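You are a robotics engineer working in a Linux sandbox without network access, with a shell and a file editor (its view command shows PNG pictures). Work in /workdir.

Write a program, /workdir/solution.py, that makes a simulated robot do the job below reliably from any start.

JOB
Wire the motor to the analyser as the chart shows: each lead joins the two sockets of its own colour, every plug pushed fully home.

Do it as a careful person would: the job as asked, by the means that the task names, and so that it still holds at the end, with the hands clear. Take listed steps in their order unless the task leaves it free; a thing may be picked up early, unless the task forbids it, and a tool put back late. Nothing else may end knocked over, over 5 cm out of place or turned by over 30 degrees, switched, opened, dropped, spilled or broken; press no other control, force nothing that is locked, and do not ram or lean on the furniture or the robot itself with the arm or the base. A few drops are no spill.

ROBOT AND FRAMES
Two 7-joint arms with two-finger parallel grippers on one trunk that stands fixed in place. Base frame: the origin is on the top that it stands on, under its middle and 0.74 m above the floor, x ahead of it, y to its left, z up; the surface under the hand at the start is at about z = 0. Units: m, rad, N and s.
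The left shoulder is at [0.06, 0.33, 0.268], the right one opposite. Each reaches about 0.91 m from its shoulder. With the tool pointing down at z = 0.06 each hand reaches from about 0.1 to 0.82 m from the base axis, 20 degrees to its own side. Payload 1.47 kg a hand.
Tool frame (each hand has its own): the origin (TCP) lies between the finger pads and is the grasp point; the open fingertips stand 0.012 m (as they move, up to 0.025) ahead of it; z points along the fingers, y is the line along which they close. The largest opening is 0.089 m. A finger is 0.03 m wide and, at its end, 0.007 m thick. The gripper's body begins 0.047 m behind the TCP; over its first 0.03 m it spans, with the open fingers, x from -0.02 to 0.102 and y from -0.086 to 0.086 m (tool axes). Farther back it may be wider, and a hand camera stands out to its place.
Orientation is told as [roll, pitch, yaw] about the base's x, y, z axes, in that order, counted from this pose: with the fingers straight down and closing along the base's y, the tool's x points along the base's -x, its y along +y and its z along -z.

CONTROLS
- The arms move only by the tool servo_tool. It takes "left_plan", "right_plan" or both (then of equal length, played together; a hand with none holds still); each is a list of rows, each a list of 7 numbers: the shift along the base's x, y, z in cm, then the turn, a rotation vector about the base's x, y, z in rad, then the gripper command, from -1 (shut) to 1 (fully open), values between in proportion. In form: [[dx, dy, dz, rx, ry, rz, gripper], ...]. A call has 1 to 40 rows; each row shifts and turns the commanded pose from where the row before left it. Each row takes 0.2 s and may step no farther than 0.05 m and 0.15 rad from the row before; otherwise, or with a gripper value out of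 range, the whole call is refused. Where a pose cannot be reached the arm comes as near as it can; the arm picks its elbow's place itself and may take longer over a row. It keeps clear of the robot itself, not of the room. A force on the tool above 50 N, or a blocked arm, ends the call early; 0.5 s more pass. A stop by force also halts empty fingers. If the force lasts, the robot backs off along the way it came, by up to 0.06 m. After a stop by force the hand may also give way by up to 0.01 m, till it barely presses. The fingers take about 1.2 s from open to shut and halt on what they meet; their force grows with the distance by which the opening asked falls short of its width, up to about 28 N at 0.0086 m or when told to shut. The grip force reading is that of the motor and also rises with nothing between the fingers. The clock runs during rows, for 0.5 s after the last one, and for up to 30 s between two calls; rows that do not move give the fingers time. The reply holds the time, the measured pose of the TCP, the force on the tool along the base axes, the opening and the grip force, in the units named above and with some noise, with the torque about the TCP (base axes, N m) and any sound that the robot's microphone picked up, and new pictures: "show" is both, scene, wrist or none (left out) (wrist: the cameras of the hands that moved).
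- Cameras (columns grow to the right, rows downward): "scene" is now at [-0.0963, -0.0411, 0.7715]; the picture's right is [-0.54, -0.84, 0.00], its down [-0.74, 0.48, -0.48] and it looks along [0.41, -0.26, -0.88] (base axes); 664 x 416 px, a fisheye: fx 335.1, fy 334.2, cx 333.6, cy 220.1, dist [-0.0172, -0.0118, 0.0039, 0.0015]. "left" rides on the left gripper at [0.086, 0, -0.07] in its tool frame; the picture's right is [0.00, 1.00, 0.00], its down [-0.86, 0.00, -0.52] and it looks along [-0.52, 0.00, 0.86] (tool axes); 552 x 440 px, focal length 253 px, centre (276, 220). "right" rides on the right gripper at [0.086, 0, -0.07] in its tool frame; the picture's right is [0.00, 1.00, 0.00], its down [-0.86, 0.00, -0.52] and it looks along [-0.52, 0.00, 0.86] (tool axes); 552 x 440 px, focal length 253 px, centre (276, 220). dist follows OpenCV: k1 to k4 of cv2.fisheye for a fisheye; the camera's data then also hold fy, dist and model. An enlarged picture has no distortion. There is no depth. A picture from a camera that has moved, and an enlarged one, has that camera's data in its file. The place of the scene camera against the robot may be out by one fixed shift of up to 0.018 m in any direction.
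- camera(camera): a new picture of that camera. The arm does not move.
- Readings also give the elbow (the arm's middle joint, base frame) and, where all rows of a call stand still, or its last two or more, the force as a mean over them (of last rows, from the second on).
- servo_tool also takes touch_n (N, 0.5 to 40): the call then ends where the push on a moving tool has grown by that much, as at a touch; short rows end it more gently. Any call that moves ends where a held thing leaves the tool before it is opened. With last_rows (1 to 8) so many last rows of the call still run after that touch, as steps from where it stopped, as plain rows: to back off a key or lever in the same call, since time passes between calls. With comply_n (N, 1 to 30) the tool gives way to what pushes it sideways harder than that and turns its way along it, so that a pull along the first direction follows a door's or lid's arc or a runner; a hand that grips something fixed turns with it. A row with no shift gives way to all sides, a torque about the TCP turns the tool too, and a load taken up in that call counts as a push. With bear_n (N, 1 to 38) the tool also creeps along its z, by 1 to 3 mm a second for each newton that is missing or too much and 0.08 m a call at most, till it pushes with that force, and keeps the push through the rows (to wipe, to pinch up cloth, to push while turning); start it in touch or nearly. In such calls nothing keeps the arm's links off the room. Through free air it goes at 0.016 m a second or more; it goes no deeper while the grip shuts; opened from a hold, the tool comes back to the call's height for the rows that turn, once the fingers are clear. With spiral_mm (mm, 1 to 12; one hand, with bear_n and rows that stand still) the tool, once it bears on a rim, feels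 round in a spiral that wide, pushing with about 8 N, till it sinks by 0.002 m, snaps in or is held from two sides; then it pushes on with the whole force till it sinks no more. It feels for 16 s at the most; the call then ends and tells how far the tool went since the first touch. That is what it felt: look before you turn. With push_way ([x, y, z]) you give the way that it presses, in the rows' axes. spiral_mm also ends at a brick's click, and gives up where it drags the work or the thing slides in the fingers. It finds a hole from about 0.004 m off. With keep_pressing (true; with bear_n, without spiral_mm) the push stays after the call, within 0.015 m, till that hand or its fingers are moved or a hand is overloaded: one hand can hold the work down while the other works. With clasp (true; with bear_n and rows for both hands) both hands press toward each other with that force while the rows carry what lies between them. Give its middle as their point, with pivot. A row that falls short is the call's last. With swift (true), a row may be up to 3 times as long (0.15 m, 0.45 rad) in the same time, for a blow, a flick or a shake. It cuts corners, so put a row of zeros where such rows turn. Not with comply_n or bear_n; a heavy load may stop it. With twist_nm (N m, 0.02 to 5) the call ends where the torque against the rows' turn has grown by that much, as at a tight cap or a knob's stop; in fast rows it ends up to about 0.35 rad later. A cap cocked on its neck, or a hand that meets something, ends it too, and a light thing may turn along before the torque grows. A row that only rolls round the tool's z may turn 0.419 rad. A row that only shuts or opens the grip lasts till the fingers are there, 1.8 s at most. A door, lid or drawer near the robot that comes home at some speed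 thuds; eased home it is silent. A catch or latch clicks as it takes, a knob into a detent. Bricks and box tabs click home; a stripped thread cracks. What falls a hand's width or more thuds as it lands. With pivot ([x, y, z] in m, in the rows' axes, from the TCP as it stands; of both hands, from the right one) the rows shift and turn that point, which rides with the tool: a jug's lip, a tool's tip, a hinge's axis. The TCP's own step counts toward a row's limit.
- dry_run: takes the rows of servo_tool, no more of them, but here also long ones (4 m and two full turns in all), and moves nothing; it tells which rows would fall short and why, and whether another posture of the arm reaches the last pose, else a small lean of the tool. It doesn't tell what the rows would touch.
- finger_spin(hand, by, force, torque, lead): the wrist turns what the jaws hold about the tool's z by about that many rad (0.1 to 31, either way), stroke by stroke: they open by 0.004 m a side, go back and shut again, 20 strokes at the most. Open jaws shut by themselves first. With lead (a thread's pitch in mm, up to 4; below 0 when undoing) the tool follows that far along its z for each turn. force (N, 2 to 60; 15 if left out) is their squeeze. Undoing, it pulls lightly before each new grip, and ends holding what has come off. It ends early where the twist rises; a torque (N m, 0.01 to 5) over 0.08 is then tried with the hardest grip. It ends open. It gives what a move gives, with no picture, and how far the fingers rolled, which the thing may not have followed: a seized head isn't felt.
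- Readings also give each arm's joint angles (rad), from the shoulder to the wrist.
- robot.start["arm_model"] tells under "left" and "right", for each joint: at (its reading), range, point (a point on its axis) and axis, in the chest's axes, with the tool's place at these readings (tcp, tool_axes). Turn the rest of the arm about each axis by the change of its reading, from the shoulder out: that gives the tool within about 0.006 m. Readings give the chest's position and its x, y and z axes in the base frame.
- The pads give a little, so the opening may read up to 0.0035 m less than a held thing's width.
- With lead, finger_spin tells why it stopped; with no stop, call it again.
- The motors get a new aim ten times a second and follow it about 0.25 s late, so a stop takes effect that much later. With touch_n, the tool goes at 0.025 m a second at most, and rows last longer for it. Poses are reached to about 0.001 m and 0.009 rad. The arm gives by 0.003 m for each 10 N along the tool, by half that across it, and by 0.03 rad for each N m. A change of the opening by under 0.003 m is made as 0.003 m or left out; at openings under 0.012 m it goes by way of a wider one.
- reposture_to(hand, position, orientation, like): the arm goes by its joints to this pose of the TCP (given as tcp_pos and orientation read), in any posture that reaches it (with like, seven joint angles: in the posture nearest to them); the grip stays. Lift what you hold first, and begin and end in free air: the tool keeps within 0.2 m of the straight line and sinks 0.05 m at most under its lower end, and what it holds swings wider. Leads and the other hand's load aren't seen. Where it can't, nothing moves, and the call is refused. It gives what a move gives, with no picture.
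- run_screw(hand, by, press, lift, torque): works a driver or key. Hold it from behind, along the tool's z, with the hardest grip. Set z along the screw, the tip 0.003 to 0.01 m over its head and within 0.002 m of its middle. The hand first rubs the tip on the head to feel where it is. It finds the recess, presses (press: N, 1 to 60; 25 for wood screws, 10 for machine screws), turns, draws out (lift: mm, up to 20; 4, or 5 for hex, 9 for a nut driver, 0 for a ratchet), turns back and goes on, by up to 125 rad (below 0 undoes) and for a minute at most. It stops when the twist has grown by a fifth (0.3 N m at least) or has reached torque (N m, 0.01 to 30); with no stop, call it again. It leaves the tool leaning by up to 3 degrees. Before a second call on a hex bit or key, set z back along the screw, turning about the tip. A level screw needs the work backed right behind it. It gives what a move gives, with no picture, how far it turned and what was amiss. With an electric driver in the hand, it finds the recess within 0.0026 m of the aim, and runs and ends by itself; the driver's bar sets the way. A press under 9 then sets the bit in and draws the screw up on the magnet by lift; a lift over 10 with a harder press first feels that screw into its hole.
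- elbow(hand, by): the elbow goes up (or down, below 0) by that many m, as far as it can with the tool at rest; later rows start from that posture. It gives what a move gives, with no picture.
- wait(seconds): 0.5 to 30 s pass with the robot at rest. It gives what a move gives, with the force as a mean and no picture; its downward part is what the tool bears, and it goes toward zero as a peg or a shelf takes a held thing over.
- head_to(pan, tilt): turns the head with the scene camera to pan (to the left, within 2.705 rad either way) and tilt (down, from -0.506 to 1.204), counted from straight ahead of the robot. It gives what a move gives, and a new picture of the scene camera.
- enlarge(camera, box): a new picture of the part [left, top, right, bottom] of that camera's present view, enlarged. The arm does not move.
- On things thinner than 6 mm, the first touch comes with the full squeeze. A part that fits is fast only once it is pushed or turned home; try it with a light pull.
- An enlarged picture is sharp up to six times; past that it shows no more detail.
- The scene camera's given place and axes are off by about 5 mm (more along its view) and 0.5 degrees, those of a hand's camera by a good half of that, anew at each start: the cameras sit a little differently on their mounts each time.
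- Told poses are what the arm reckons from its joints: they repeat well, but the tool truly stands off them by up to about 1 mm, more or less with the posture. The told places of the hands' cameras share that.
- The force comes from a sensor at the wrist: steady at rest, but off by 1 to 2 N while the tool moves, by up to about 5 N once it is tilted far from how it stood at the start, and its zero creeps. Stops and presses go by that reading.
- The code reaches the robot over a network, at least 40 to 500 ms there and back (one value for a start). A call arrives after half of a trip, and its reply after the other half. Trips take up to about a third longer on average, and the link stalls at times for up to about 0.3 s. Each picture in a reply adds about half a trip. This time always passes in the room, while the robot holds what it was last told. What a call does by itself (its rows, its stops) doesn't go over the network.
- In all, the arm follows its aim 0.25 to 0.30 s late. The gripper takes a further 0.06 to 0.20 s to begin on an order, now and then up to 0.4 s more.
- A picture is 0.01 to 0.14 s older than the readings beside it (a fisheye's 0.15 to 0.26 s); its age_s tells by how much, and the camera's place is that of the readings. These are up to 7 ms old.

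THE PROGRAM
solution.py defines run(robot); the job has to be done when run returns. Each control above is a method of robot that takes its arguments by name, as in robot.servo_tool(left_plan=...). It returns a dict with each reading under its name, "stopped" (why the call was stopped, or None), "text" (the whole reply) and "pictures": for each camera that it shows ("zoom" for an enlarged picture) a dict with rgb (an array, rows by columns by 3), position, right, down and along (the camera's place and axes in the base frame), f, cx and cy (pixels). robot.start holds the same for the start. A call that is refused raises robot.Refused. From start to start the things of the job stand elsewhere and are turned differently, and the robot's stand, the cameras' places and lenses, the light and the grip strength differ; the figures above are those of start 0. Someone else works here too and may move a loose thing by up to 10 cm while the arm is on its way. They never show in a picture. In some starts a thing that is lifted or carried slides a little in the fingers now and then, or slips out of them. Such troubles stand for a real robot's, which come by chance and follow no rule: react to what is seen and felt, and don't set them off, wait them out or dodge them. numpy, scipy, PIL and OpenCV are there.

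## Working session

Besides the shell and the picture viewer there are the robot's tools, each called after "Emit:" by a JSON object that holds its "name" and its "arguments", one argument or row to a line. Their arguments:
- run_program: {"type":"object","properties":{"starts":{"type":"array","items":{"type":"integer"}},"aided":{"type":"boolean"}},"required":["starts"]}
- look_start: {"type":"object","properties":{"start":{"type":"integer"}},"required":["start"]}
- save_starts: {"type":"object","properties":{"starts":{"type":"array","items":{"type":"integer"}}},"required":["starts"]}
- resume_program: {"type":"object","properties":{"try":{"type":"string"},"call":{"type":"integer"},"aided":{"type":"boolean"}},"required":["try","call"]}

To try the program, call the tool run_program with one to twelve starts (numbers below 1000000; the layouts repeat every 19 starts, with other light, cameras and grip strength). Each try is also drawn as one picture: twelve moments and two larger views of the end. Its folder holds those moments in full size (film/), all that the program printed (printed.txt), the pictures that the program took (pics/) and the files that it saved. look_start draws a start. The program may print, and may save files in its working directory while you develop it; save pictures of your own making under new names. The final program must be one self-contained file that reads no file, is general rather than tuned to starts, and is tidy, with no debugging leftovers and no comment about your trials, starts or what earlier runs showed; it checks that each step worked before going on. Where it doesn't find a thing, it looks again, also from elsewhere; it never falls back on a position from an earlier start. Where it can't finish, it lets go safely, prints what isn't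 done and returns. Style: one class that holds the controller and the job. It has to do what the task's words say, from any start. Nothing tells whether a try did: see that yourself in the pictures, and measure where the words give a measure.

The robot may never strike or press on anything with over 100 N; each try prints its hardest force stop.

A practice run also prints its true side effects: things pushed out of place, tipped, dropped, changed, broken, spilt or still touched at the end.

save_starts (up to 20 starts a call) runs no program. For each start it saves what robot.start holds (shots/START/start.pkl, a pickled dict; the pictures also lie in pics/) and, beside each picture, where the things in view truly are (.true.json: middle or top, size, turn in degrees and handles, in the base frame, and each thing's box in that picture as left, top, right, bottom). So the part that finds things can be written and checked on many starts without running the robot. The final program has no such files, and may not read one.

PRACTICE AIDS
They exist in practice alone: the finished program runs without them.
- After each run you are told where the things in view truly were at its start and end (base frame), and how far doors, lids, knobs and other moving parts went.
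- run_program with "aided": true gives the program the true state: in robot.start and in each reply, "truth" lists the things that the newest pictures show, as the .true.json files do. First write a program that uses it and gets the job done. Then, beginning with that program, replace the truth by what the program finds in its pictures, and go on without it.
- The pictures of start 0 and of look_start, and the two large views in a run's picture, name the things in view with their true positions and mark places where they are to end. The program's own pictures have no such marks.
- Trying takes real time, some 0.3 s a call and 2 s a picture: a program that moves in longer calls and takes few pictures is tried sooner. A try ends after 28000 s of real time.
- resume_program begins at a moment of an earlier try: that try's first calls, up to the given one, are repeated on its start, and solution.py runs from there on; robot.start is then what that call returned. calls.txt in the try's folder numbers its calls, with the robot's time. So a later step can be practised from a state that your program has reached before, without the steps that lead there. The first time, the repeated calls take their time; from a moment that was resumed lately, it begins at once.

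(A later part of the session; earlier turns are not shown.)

```bash
cd /workdir; ls; wc -l dev/parts/*.py; cat dev/parts/60_handle.py
```

```text
__pycache__
build.sh
ca.py
cords.py
creep.py
depth.py
dev
e1.py
fk.sh
fl.py
gaps.py
homes.py
insp.py
insp2.py
jt.py
l.sh
last.sh
lg.sh
mon.sh
mont.py
ov.py
pics
reach.py
rigs.py
runs
sc.py
shots
show.py
slides.py
slides2.py
snaps.py
solution.py
st1.py
start0
t1.py
t2.py
tmp
tw.py
tw2.py
   57 dev/parts/00_head.py
   86 dev/parts/05_things.py
  114 dev/parts/10_geometry.py
   25 dev/parts/12_views.py
  224 dev/parts/14_vision.py
  145 dev/parts/16_plugs.py
   40 dev/parts/20_class.py
  280 dev/parts/30_arm.py
   33 dev/parts/40_look.py
  112 dev/parts/45_survey.py
  148 dev/parts/50_find.py
  135 dev/parts/55_plan.py
  176 dev/parts/58_lead.py
  254 dev/parts/60_handle.py
   99 dev/parts/70_job.py
 1928 total

    # ------------------------------------------------------------------ putting a plug in

    def look_in_hand(self, hand, lead, grip, view, first=False):
        """Measures anew how far the held plug has slid and swung between the pads. Tells whether it is seen.

        After the first look, the ring of its socket shows behind a round plug, so only its edges are followed.
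        """
        tool, (p, R) = self.pose(hand), grip.held

        def settled(slide, leeway):
            def held(x):
                axes = about(1, x[3]) @ R
                return p + R @ (x[:3] + (0, 0, slide - 0.018)) + 0.018 * axes[:, 2], axes

            x, shares = fit(lambda x: [(view, parts, joined(tool, held(x))) for parts in telling_parts(lead)],
                            [0.0005, 0.0015, leeway, 0.12], NEAR)
            return sum(shares), held(x)

        slide, clear = seen_slide(view, lead, joined(tool, grip.held)) if first or lead == "black" else (0, 0)
        likely = settled(slide, 0.001) if clear > 0.2 else settled(0, 0.003)
        rivals = [settled(slide, 0.003) for slide in np.linspace(-0.012, 0.012, 7) if first and lead != "black"]
        share, grip.held = max([likely, *rivals], key=lambda find: find[0] + 0.2 * (find is likely))
        return clear + share > 0.4

    def look_at_socket(self, hand, grip, socket, rig, first=False):
        """Sees the held plug and its socket in one picture. Gives the rig's pose and the line of sight."""
        view = self.zoom(hand, self.socket_pose(socket, rig)[0] + 0.02 * UP, 0.12)
        if not self.look_in_hand(hand, socket[0], grip, view, first) and first:
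            raise RuntimeError("the %s plug is not seen in the fingers" % socket[0])
        rim, hole = socket_marks(self.sockets[socket], socket[0] == "black")
        rig, share = self.fit_rig([view], rig, ROUGH if first else NEAR)
        x, shares = fit(lambda x: [(view, [mark], nudged(rig, np.r_[x, 0, 0, 0])) for mark in (rim, hole)],
                        [0.0015, 0.0015, 0.001], NEAR[1:])
        if share < 0.3 and sum(shares) < 0.3:
            raise RuntimeError("the %s socket of the %s is not seen" % socket)
        rig = nudged(rig, np.r_[x, 0, 0, 0])
        return rig, self.socket_pose(socket, rig)[0] - view["position"]

    def peck(self, hand, tool, depth):
        """Lifts the pin, brings the tool over a pose and pushes down till it bears. Gives the force in free air."""
        self.glide(hand, above(self.pose(hand), tool[0][2] + 0.003), raised(tool, 0.003), pace=0.003)
        for _ in range(3):
            miss = (tool[0] - self.pose(hand)[0]) * (1, 1, 0)
            if np.linalg.norm(miss) > 0.0003:
                self.shift(hand, miss)
        self.play(hand, [STILL] * 2)
        idle = self.force(hand)
        self.shift(hand, -(depth + 0.003) * UP, pace=0.0007, touch=5)
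        self.press(hand, idle, 6)
        return idle

    def rake(self, hand, way):
        """Sweeps the pin along a way close over the rig's face, to push away a cord that may lie there."""
        self.glide(hand, above(way[0], self.pose(hand)[0][2]), pace=0.005)
        self.peck(hand, way[0], 0.004)
        height = self.pose(hand)[0][2] + 0.0015
        self.glide(hand, *(above(tool, height) for tool in way), pace=0.002, touch=8)
        self.shift(hand, 0.02 * UP, pace=0.005)

    def enter(self, hand, grip, socket, seat):
        """Stands the pin on the face beside its hole, sees the way from there, and feels for the hole.

        A face that feels high may be a cord, so it is felt at a second spot. A pin that sticks at the hole's mouth is
        rocked about its tip. Gives the force in free air.
        """
        lead, rig, self.snapped = socket[0], self.rig, False
        place = joined(inverse(rig), seat)

        def tool_at(gap, across=0.0, along=0.0):
            return joined(joined(rig, (place[0] + (across, along, PIN[lead] + gap), place[1])), inverse(grip.held))

        def tip(tool=None):
            p, R = joined(tool or self.pose(hand), grip.held)
            return p + PIN[lead] * R[:, 2]

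        if self.glide(hand, tool_at(0.016), pace=0.005, touch=8):
            raise RuntimeError("something lies over the %s socket of the %s" % socket)
        rig, _ = self.look_at_socket(hand, grip, socket, rig, first=True)
        if socket in self.visits:
            self.rake(hand, [tool_at(0.002, *spot) for spot in RAKES[(self.visits.count(socket) - 1) % len(RAKES)]])
            self.glide(hand, tool_at(0.02), pace=0.005)
        self.visits.append(socket)
        self.glide(hand, tool_at(0.004), tool_at(0.004, -0.01), pace=0.002, touch=6)
        for across in DITHER:
            self.peck(hand, tool_at(0.002, -0.01), 0.004)
            rig, sight = self.look_at_socket(hand, grip, socket, rig)
            hole, face = self.socket_pose(socket, rig)[0], tip()[2]
            if face > FACE + 0.0013:
                self.peck(hand, tool_at(0.002, 0.01), 0.004)
                face = min(face, tip()[2])
            if abs(face - FACE) > 0.0045:
                raise RuntimeError("the pin does not meet the rig's face")
            mouth = hole + sight * (face - hole[2]) / sight[2] + across * rig[1][:, 0]
            p, R = tool_at(0)
            idle = self.peck(hand, (p + mouth - tip((p, R)), R), PIN[lead] - 0.003)
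            if face - tip()[2] > 0.0008:
                self.press(hand, idle, 13)
            for rock in (0.11, -0.22):
                if 0.0012 < face - tip()[2] < 0.003 and not self.snapped:
                    self.glide(hand, pitched(self.pose(hand), rock, mouth), pace=0.003)
                    self.press(hand, idle, 13)
            if face - tip()[2] > 0.0025:
                self.look_in_hand(hand, lead, grip, self.zoom(hand, hole + 0.02 * UP, 0.12))
                if self.snapped or face - tip()[2] > 0.002:
                    return idle
        raise RuntimeError("the %s plug does not find its socket" % lead)

    def press(self, hand, idle, most):
        """Pushes down, giving way sideways, till a plug snaps in or the push reaches `most`; then eases off.

        Notes how far the tool springs back then.
        """
        for _ in range(20):
            load = self.force(hand) - idle
            if self.snapped or load[2] > most:
                break
            self.play(hand, [np.r_[np.clip(load[:2] / SIDE_STIFFNESS, -0.0005, 0.0005), -0.0012, 0, 0, 0], STILL, STILL])
        lowest = self.pose(hand)[0][2]
        self.play(hand, [np.r_[0, 0, max(self.force(hand)[2] - idle[2], 0) / STIFFNESS, 0, 0, 0], STILL, STILL])
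        self.rebound = self.pose(hand)[0][2] - lowest

    def push_home(self, hand, grip, socket, seat, idle):
        """Pushes the entered plug till it snaps in. If it sticks, it is left to right itself and gripped again."""
        if not self.snapped:
            self.press(hand, idle, 18)
        for gap in (0.009, 0.007):
            if not self.snapped:
                p, R = raised(joined(seat, inverse(good_hold())), gap)
                self.set_opening(hand, grip.width + 0.005)
                self.glide(hand, (p + R[:, 1] * (R[:, 1] @ (self.pose(hand)[0] - p)), R), pace=0.004, touch=8)
                self.set_opening(hand, 0.0)
                if abs(self.width(hand) - grip.width) > 0.002:
                    self.let_go(hand)
                    break
                grip.held = good_hold()
                self.press(hand, idle, 30)
        if not self.snapped:
            grip.chances = 0
            raise RuntimeError("the %s plug does not go home" % socket[0])
        if self.rebound > 0.00055 and self.visits.count(socket) <= len(RAKES):
            self.shift(hand, 0.025 * UP, pace=0.002)
            grip.chances += 1
            raise RuntimeError("the %s plug springs back from its socket" % socket[0])

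    def lay_forward(self, hand, lead):
        """Lifts a lead whose other end is in over the row, and lets its slack down in front of the rig."""
        p, R = joined(self.seats(hand, (lead, BLOCK[hand]))[0], inverse(self.grips[hand].held))
        apart = self.sockets[lead, "motor"] - self.sockets[lead, "analyser"]
        for reach in (0.1, 0.07, 0.04):
            front = p - reach * self.rig[1][:, 0], R
            way = [raised((p, R), np.sqrt(STRETCH ** 2 - apart ** 2)),
                   raised(front, np.sqrt(STRETCH ** 2 - apart ** 2 - reach ** 2)), above(front, WAITING - 0.03)]
            if self.finger_room(raised(way[-1], -0.025), 0.02, self.room) > 0.01 and self.is_free(hand, *way):
                self.carry(hand, *way)
                return

    def insert(self, hand, lead):
        """Brings a hand's plug to its socket and puts it in, while the other hand waits with the other end."""
        grip, socket, other = self.grips[hand], (lead, BLOCK[hand]), OTHER[hand]
        grip.chances -= 1
        if not self.grips[other]:
            self.lay_forward(hand, lead)
        plans = list(self.ways_in(hand, self.joints(hand)[None], self.pose(hand), grip.held, socket))
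        if not plans:
            raise RuntimeError("the fingers have no room at the %s socket of the %s" % socket)
        plan = best_of(plans) or max(plans, key=lambda plan: plan.room)
        if self.grips[other]:
            waiting = self.waiting_pose(other, socket)
            self.together({hand: plan.way[0], other: above(waiting, plan.way[0][0][2])})
            self.carry(other, waiting)
        self.carry(hand, *plan.way)
        self.push_home(hand, grip, socket, plan.seat, self.enter(hand, grip, socket, plan.seat))
        self.plugged[socket] = 0.0
        self.let_go(hand)
        self.withdraw(hand)
        self.park(hand)
        if lead == "black" and not self.open_sockets(lead) and self.is_cramped():
            if not self.attempt(self.tuck, hand):
                self.withdraw(hand)
                self.park(hand)
                self.tuck(other)

    def tuck(self, hand):
        """Pinches both legs of the black lead's loop and curls it down, so that it does not rest on the camera post."""
        origin, axes = self.rig
        way = [(origin + axes @ (ROW - x, 0, z), axes @ tool_axes(np.pi, -lean)) for x, z, lean in TUCKING]
        self.set_opening(hand, FULL_WIDTH)
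        self.get_ready(hand, None, way)
        self.glide(hand, *way[1:3], pace=0.01, touch=6)
        try:
            self.set_opening(hand, 0.0)
            self.glide(hand, *way[3:5], pace=0.005, touch=5)
        finally:
            self.set_opening(hand, 0.07)
        self.glide(hand, way[5], pace=0.01, touch=8)

    def unplug(self, hand, lead):
        """Draws a plug out of its socket, to put it in again or to take the lead's other end anew."""
        socket, other = (lead, BLOCK[hand]), OTHER[hand]
        if self.grips[other]:
            self.carry(other, self.waiting_pose(other, socket))
        tool = raised(joined(self.seats(hand, socket)[0], inverse(good_hold())), self.plugged[socket] + 0.001)
        over, entry, top = self.lane(tool)
        self.set_opening(hand, 0.026 if lead == "black" else 0.021)
        self.get_ready(hand, lead, [top])
        self.carry(hand, entry, over)
        self.glide(hand, tool, pace=0.003, touch=8)
        self.shut(hand, good_hold(), 2)
        del self.plugged[socket]
        self.glide(hand, over, pace=0.002)
        self.carry(hand, entry, top)

    def gap_under(self, view, rig, socket):
        """How high a plug is seen to stand over its socket: 0 if its foot is hidden, None if it is not there."""
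        lead, (p, R) = socket[0], self.socket_pose(socket, rig)
        if not is_shown(view, lead, (p, R @ pin_down(0))):
            return None
        parts, found = [(corners, SHADED[lead]) for corners, _ in plug_parts(lead)[:2]], []
        for gap in (0, 0.003, 0.006, 0.009):
            x, (share,) = fit(lambda x: [(view, parts, nudged((p + gap * UP, R @ pin_down(0)), x))],
                              [0.0003, 0.001, 0.003, 0.02, 0.005, 0.02 if lead == "black" else 0.3], NEAR[1:])
            found.append((share - 10 * gap, gap - x[2]))
        share, gap = max(found)
        return max(gap, 0.0) if share > 0.25 else 0.0

    def inspect(self, hand):
        """Looks at the plugs in a hand's block, and notes how high they stand or that they are gone."""
        origin, axes = self.rig
        middle = origin + axes @ (ROW, 0.078 * SIDE[hand], FACE)
        tools = [joined((middle, axes @ pin_down(SIDE[hand] * swing)), inverse(good_hold())) for swing in (0, 0.3, -0.3)]
        self.park(OTHER[hand])
        self.set_opening(hand, FULL_WIDTH)
        self.get_ready(hand, None, *([raised(self.lane(tool)[-1], 0.015)] for tool in tools))
        view = self.zoom(hand, middle + 0.015 * UP, 0.2)
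        self.park(hand)
        rig, share = self.fit_rig([view], self.rig, ROUGH[2:])
        if share < 0.2:
            raise RuntimeError("the %s's sockets are not seen" % BLOCK[hand])
        gaps = {socket: self.gap_under(view, rig, socket) for socket in self.plugged if socket[1] == BLOCK[hand]}
        before = {lead: len(self.undone(lead)) for lead in LEADS}
        self.plugged = {socket: gap for socket, gap in {**self.plugged, **gaps}.items() if gap is not None}
        for lead in LEADS:
            self.setbacks[lead] += len(self.undone(lead)) > before[lead]

    def withdraw(self, hand):
        """Takes a hand back up to free air, by another way if it meets something on the first."""
        tool = self.pose(hand)
        if tool[0][2] < WAITING - 0.01:
            ways = [self.lane(tool)] * bool(tool[1][2, 0] < -0.3) + [[above(tool, CORD_HEIGHT + 0.04)]]
            ways.sort(key=lambda way: -min(self.trace(hand, self.joints(hand), [tool, *way])[1][0], -0.004))
            if self.glide(hand, *ways[0], pace=0.02, touch=8):
                self.glide(hand, raised(tool, 0.025), pace=0.01, touch=15)
                self.glide(hand, ways[-1][-1], pace=0.01, touch=20)
```

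```bash
cd /workdir; cat dev/parts/58_lead.py; cat dev/parts/70_job.py
```

```text
    # ------------------------------------------------------------------ handling a lead

    def shut(self, hand, held, chances):
        """Shuts the fingers on a plug. The grip has so many chances of putting the plug in."""
        self.set_opening(hand, 0.0)
        self.grips[hand] = SimpleNamespace(held=held, width=self.width(hand), chances=chances, catches=0)
        if self.width(hand) < 0.003:
            raise RuntimeError("the %s hand has shut on nothing" % hand)

    def let_go(self, hand):
        self.grips[hand] = None
        self.set_opening(hand, max(self.width(hand) + 0.006, 0.019))

    def carry(self, hand, *poses):
        start = self.pose(hand)
        if self.glide(hand, *poses, pace=0.02, touch=10):
            self.glide(hand, steps([self.pose(hand), start], 0.03, 0.3)[0], touch=10)
            raise RuntimeError("the %s hand or its lead is caught" % hand)

    def together(self, goals):
        """Moves hands that hold one lead to their goals by turns, so that the cord stays slack."""
        ways = {hand: steps([self.pose(hand), goal], 0.05, 0.5) for hand, goal in goals.items()}
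        while any(ways.values()):
            hand = min((hand for hand in ways if ways[hand]), key=lambda hand: (
                not self.is_free(hand, ways[hand][0]), abs(np.linalg.norm(ways[hand][0][0] - self.pose(OTHER[hand])[0]) - SPAN)))
            if np.linalg.norm(ways[hand][0][0] - self.pose(OTHER[hand])[0]) > SPAN + 0.11:
                raise RuntimeError("the hands cannot move on without straining the lead")
            self.carry(hand, ways[hand].pop(0))

    def pick_up(self, lead):
        """Takes one of a lead's loose plugs from above and lifts the lead clear."""
        if all(len(self.tries_at(lead, plug)) > 1 for plug, _ in self.loose[lead]):
            self.search_for(lead)
        for _ in range(3):
            plan = best_of(islice(self.pick_plans(lead), 10))
            if plan is None:
                self.tried += [(lead, None, plug[0]) for plug, _ in self.loose[lead]]
                raise RuntimeError("no %s plug can be reached" % lead)
            hand = plan.hand
            self.park(OTHER[hand])
            self.set_opening(hand, plan.manner[2])
            self.tried.append((lead, plan.manner, plan.plug[0]))
            self.travel(hand, plan.start)
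            view = self.zoom(hand, plan.plug[0], 0.2)
            plug = self.spot([view, plan.view], lead, plan.plug)
            if plug is None or np.linalg.norm(plug[0] - plan.plug[0]) < 0.015:
                break
            self.loose[lead] = [(plug, view)]
            self.tried.pop()
        tool = plug and self.top_grip(plug, plan.manner)
        if tool is None:
            raise RuntimeError("the %s plug is not free where it was seen" % lead)
        self.glide(hand, above(tool, CORD_HEIGHT), pace=0.02)
        self.glide(hand, tool, pace=0.005, touch=7)
        self.shut(hand, joined(inverse(self.pose(hand)), plug), 0)
        self.carry(hand, above(tool, CORD_HEIGHT + 0.04))

    def tip_out(self, hand):
        """Turns the held plug's cord end downward for a moment, so that a loop that is hooked over it slides off."""
        start = self.pose(hand)
        for swing in (0.4, 0.8, 1.6):
            level, tipped = ((TIPPING_PLACE * (1, SIDE[hand], 1), self.holding_axes(hand, swing, lean)) for lean in (0, -1.15))
            if self.is_free(hand, level, tipped, level, start):
                self.carry(hand, level, tipped)
                self.now = self.robot.wait(seconds=3)
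                self.carry(hand, level, start)
                return

    def present(self, holder, lead):
        """Hangs a held lead so that the other hand can take its free plug. Gives that plug and the holder's swing."""
        hand = OTHER[holder]
        turn, side = FIRST_SWINGS[self.setbacks[lead] % len(FIRST_SWINGS)]
        holding = self.holding_pose(holder, turn)
        if np.linalg.norm(self.pose(holder)[0] - holding[0]) > 0.01:
            self.park(hand)
            if self.pose(holder)[0][2] < LIFTED - 0.01:
                self.carry(holder, self.lifted(holder, self.pose(holder)))
            self.get_ready(holder, lead if self.grips[holder].chances > 0 else None, [holding, self.giving_pose(holder)])
        self.dangling = [box(*HANGING_BOX, CATCH_PLACE)]
        for last in (False, False, True):
            plug = self.hanging_plug(hand, lead, SIDE[hand] * side)
            if plug is None:
                self.park(hand)
                self.tip_out(holder)
                raise RuntimeError("the %s plug is not seen hanging at the catching place" % lead)
            swings, costs = facings(hand, lead, plug)
            turns = np.clip(turn + beyond(swings, CATCH_SWINGS), *self.turning_range(holder, turn))
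            goal = turns[(costs + awkwardness(swings + turn - turns) + 0.2 * np.abs(turns - turn)).argmin()]
            if last or abs(goal - turn) < 0.25:
                return plug, turn
            self.park(hand)
            self.carry(holder, *self.turning(holder, turn, goal))
            turn = goal

    def between_fingers(self, hand, lead, plug):
        """The pose of a hanging plug as seen from close by, and the share of its outline that shows."""
        view, found = self.zoom(hand, plug[0] + 0.01 * UP, 0.1), []
        for roll in (0, 0.3, -0.3) if lead == "black" else (0,):
            start = plug[0], plug[1] @ about(2, roll)
            x, (share,) = fit(lambda x: [(view, plug_parts(lead), nudged(start, x))],
                              [0.006, 0.006, 0.002, 0.1, 0.1, 0.08], ROUGH[2:])
            found.append((nudged(start, x), share - 0.15 * abs(roll)))
        return max(found, key=lambda find: find[1])

    def close_in(self, hand, lead, plug, tool):
        """Sets the open fingers round a hanging plug, and gives its pose in the tool's axes.

        If the hand has pushed the cord, it is laid flatter.
        """
        self.opening[hand] = 0.045
        middle = plug[0] - 0.016 * plug[1][:, 2]
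        for flatter in (0, 0.2, 0.2):
            tool = pitched(tool, -flatter, middle)
            self.glide(hand, tool, pace=0.005)
            self.now = self.robot.wait(seconds=2)
            seen, share = self.between_fingers(hand, lead, plug)
            pushed = np.linalg.norm(np.cross(seen[0] - plug[0], plug[1][:, 2])) > 0.0045
            if share > 0.18 and not pushed:
                break
        if lead == "black" and share > 0.3 and np.linalg.norm(twist_between(tool, seen)) > 0.12:
            tool = swivelled(tool, twist_between(tool, seen), middle)
            self.glide(hand, tool, pace=0.005)
        if not (pushed and share > 0.3):
            seen = plug
        self.opening[hand] = 0.03
        self.glide(hand, (tool[0] + seen[0] - plug[0], tool[1]), pace=0.003)
        return joined(inverse(self.pose(hand)), seen)

    def catch(self, holder, lead):
        """Takes the free plug of a held lead with the other hand, in the grip for putting it in."""
        hand = OTHER[holder]
        self.set_opening(hand, FULL_WIDTH)
        plug, turn = self.present(holder, lead)
        self.dangling = [box(*HANGING_BOX, plug[0])]
        swings, costs = facings(hand, lead, plug)
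        swings = swings[np.argsort(costs + np.abs(swings - np.mean(CATCH_SWINGS)))]
        swings = [*swings[:5], np.clip(swings[0], 0.85, 1.7)]
        easy = catching_way((CATCH_PLACE, pin_down(SIDE[hand] * 1.3)))[1]
        before, tool, _ = self.get_ready(hand, lead, *([*catching_way(faced(plug, SIDE[hand] * swing), most), easy]
                                                       for swing in swings for most in (1, 0.5, 0.25, 0.1)))
        self.glide(hand, before, tool, pace=0.01)
        p, R = self.close_in(hand, lead, plug, tool)
        self.shut(hand, (p * (1, 0, 1), about(1, pitch_of(R))), 2)
        self.carry(hand, easy)
        if abs(self.width(hand) - (0.017 if lead == "black" else 0.013)) > 0.0013:
            self.let_go(hand)
            self.set_opening(hand, FULL_WIDTH)
            self.shift(hand, (0, 0.1 * SIDE[hand], 0))
            raise RuntimeError("the fingers have not shut squarely on the hanging %s plug" % lead)
        self.carry(holder, *self.turning(holder, turn, 0, dip=0))
        if not -0.35 < pitch_of(R) - SLANT < 0.16:
            self.grips[hand].chances = self.grips[holder].chances = 0
            raise RuntimeError("the %s plug is caught askew" % lead)

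    def hand_over(self, hand):
        """Leaves the lead to the other hand, lowering the plug that is let go to near where it will hang."""
        if not self.attempt(self.together, {hand: self.giving_pose(hand), OTHER[hand]: self.holding_pose(OTHER[hand])}):
            hand = min(HANDS, key=lambda hand: self.pose(hand)[0][2])
        self.let_go(hand)
        self.set_opening(hand, FULL_WIDTH)
        self.shift(hand, (0, 0.06 * SIDE[hand], 0))

    def put_down(self, lead):
        """Lays a held lead out on the table beside the rig."""
        if all(self.grips.values()):
            self.hand_over("left")
        hand = "left" if self.grips["left"] else "right"
        self.park(OTHER[hand])
        origin, axes = self.rig
        ways = [[(origin + axes @ (x + back, y * SIDE[hand], z), self.holding_axes(hand, swing, 0)) for x, y, z in LAYING]
                for back in (0, 0.07) for swing in (1.2, 0.5, 1.9)]
        _, over, end = self.get_ready(hand, None, *ways) if len(self.open_sockets(lead)) > 1 else ways[0]
        self.carry(hand, over)
        self.glide(hand, end, pace=0.01, touch=6)
        self.let_go(hand)

    # ------------------------------------------------------------------ the job

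    def take_stock(self):
        """Checks the rig's place and finds the loose plugs in an overview."""
        views = self.overview()
        rig, share = self.fit_rig(views, self.rig)
        if share < 0.3:
            rig, share = self.fit_rig(views, self.find_rig(self.see("scene")), ROUGH)
        if np.linalg.norm(rig[0] - self.rig[0]) > 0.003:
            self.rig = rig[0] * (1, 1, 0), about(2, heading(rig[1][:, 0]))
        for lead in LEADS:
            found = [(share, pose, view) for view in views if self.open_sockets(lead)
                     for share, pose in self.loose_plugs([view], lead, np.array([0.25, 0, 0]), (0.32, 0.52))]
            self.loose[lead] = [f[1:] for f in distinct(sorted(found, key=lambda f: -f[0]), lambda f: f[1])[:2]]

    def next_lead(self):
        """The lead to go on with: the first in the list, or else the nearest that lies on top. Setbacks put it off."""
        waiting = [lead for lead in LEADS if self.undone(lead) and self.setbacks[lead] < MOST_SETBACKS]

        def rank(lead):
            apart = [np.linalg.norm(a[0] - b[0]) for a, _ in self.loose[lead] for b, _ in self.loose[waiting[0]]]
            return self.setbacks[lead] // 3 + 1.1 * self.is_covered(lead) + 0.05 * min(apart, default=0)

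        return min(waiting, default=None, key=rank)

    def advance(self, lead):
        """Takes the step that the state of a lead calls for. A lead that cannot be caught is put down and taken anew."""
        holding = sorted((hand for hand in HANDS if self.grips[hand]), key=lambda hand: self.pose(hand)[0][2])
        unfit = [hand for hand in holding if self.grips[hand].chances <= 0]
        served = [hand for hand in HANDS if (lead, BLOCK[hand]) in self.plugged]
        if served and (unfit or not holding):
            self.unplug(max(served, key=lambda hand: self.plugged[lead, BLOCK[hand]]), lead)
        elif not holding:
            self.pick_up(lead)
        elif len(holding) == 1 and not served:
            self.grips[holding[0]].catches += 1
            if self.grips[holding[0]].catches % 4:
                self.catch(holding[0], lead)
            else:
                self.put_down(lead)
        elif unfit:
            self.hand_over(unfit[-1])
        else:
            self.insert(holding[0], lead)

    def check_hands(self):
        """Notes plugs that have slipped in the fingers or out of them, and brings low hands back up."""
        self.dangling = []
        for hand, grip in self.grips.items():
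            if grip and self.width(hand) < 0.003:
                self.attempt(self.let_go, hand)
            elif grip and abs(self.width(hand) - grip.width) > 0.002:
                grip.chances = 0
            self.attempt(self.withdraw, hand)

    def wire(self, lead):
        """Goes on with a lead till it is in, is in neither hand, or has had too many setbacks."""
        while self.undone(lead) and self.setbacks[lead] < MOST_IN_HAND:
            self.setbacks[lead] += not self.attempt(self.advance, lead)
            self.check_hands()
            if not any(self.grips.values()):
                return
        if any(self.grips.values()) and not self.attempt(self.put_down, lead):
            for hand in HANDS:
                self.attempt(self.let_go, hand)
        self.check_hands()

    def attempt(self, step, *arguments):
        """Runs a step and tells whether it worked."""
        try:
            step(*arguments)
        except self.troubles as trouble:
            print("setback:", trouble)
            return False
        return True

    def stand_clear(self):
        """Parks the hands, and turns the camera post's bracket away from cords that can reach it."""
        for hand in HANDS:
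            self.attempt(self.park, hand)
        if self.is_cramped():
            self.robot.head_to(pan=1.3, tilt=1.2)

    def run(self):
        if any(self.attempt(self.survey) for _ in range(3)):
            while any(self.attempt(self.take_stock) for _ in range(3)) and self.next_lead():
                self.wire(self.next_lead())
                for hand in HANDS:
                    if any(block == BLOCK[hand] for _, block in self.plugged):
                        self.attempt(self.inspect, hand)
        self.attempt(self.stand_clear)
        for lead in LEADS:
            for socket in self.undone(lead):
                print("not done: the %s plug in the %s" % socket)


def run(robot):
    Wiring(robot).run()
```

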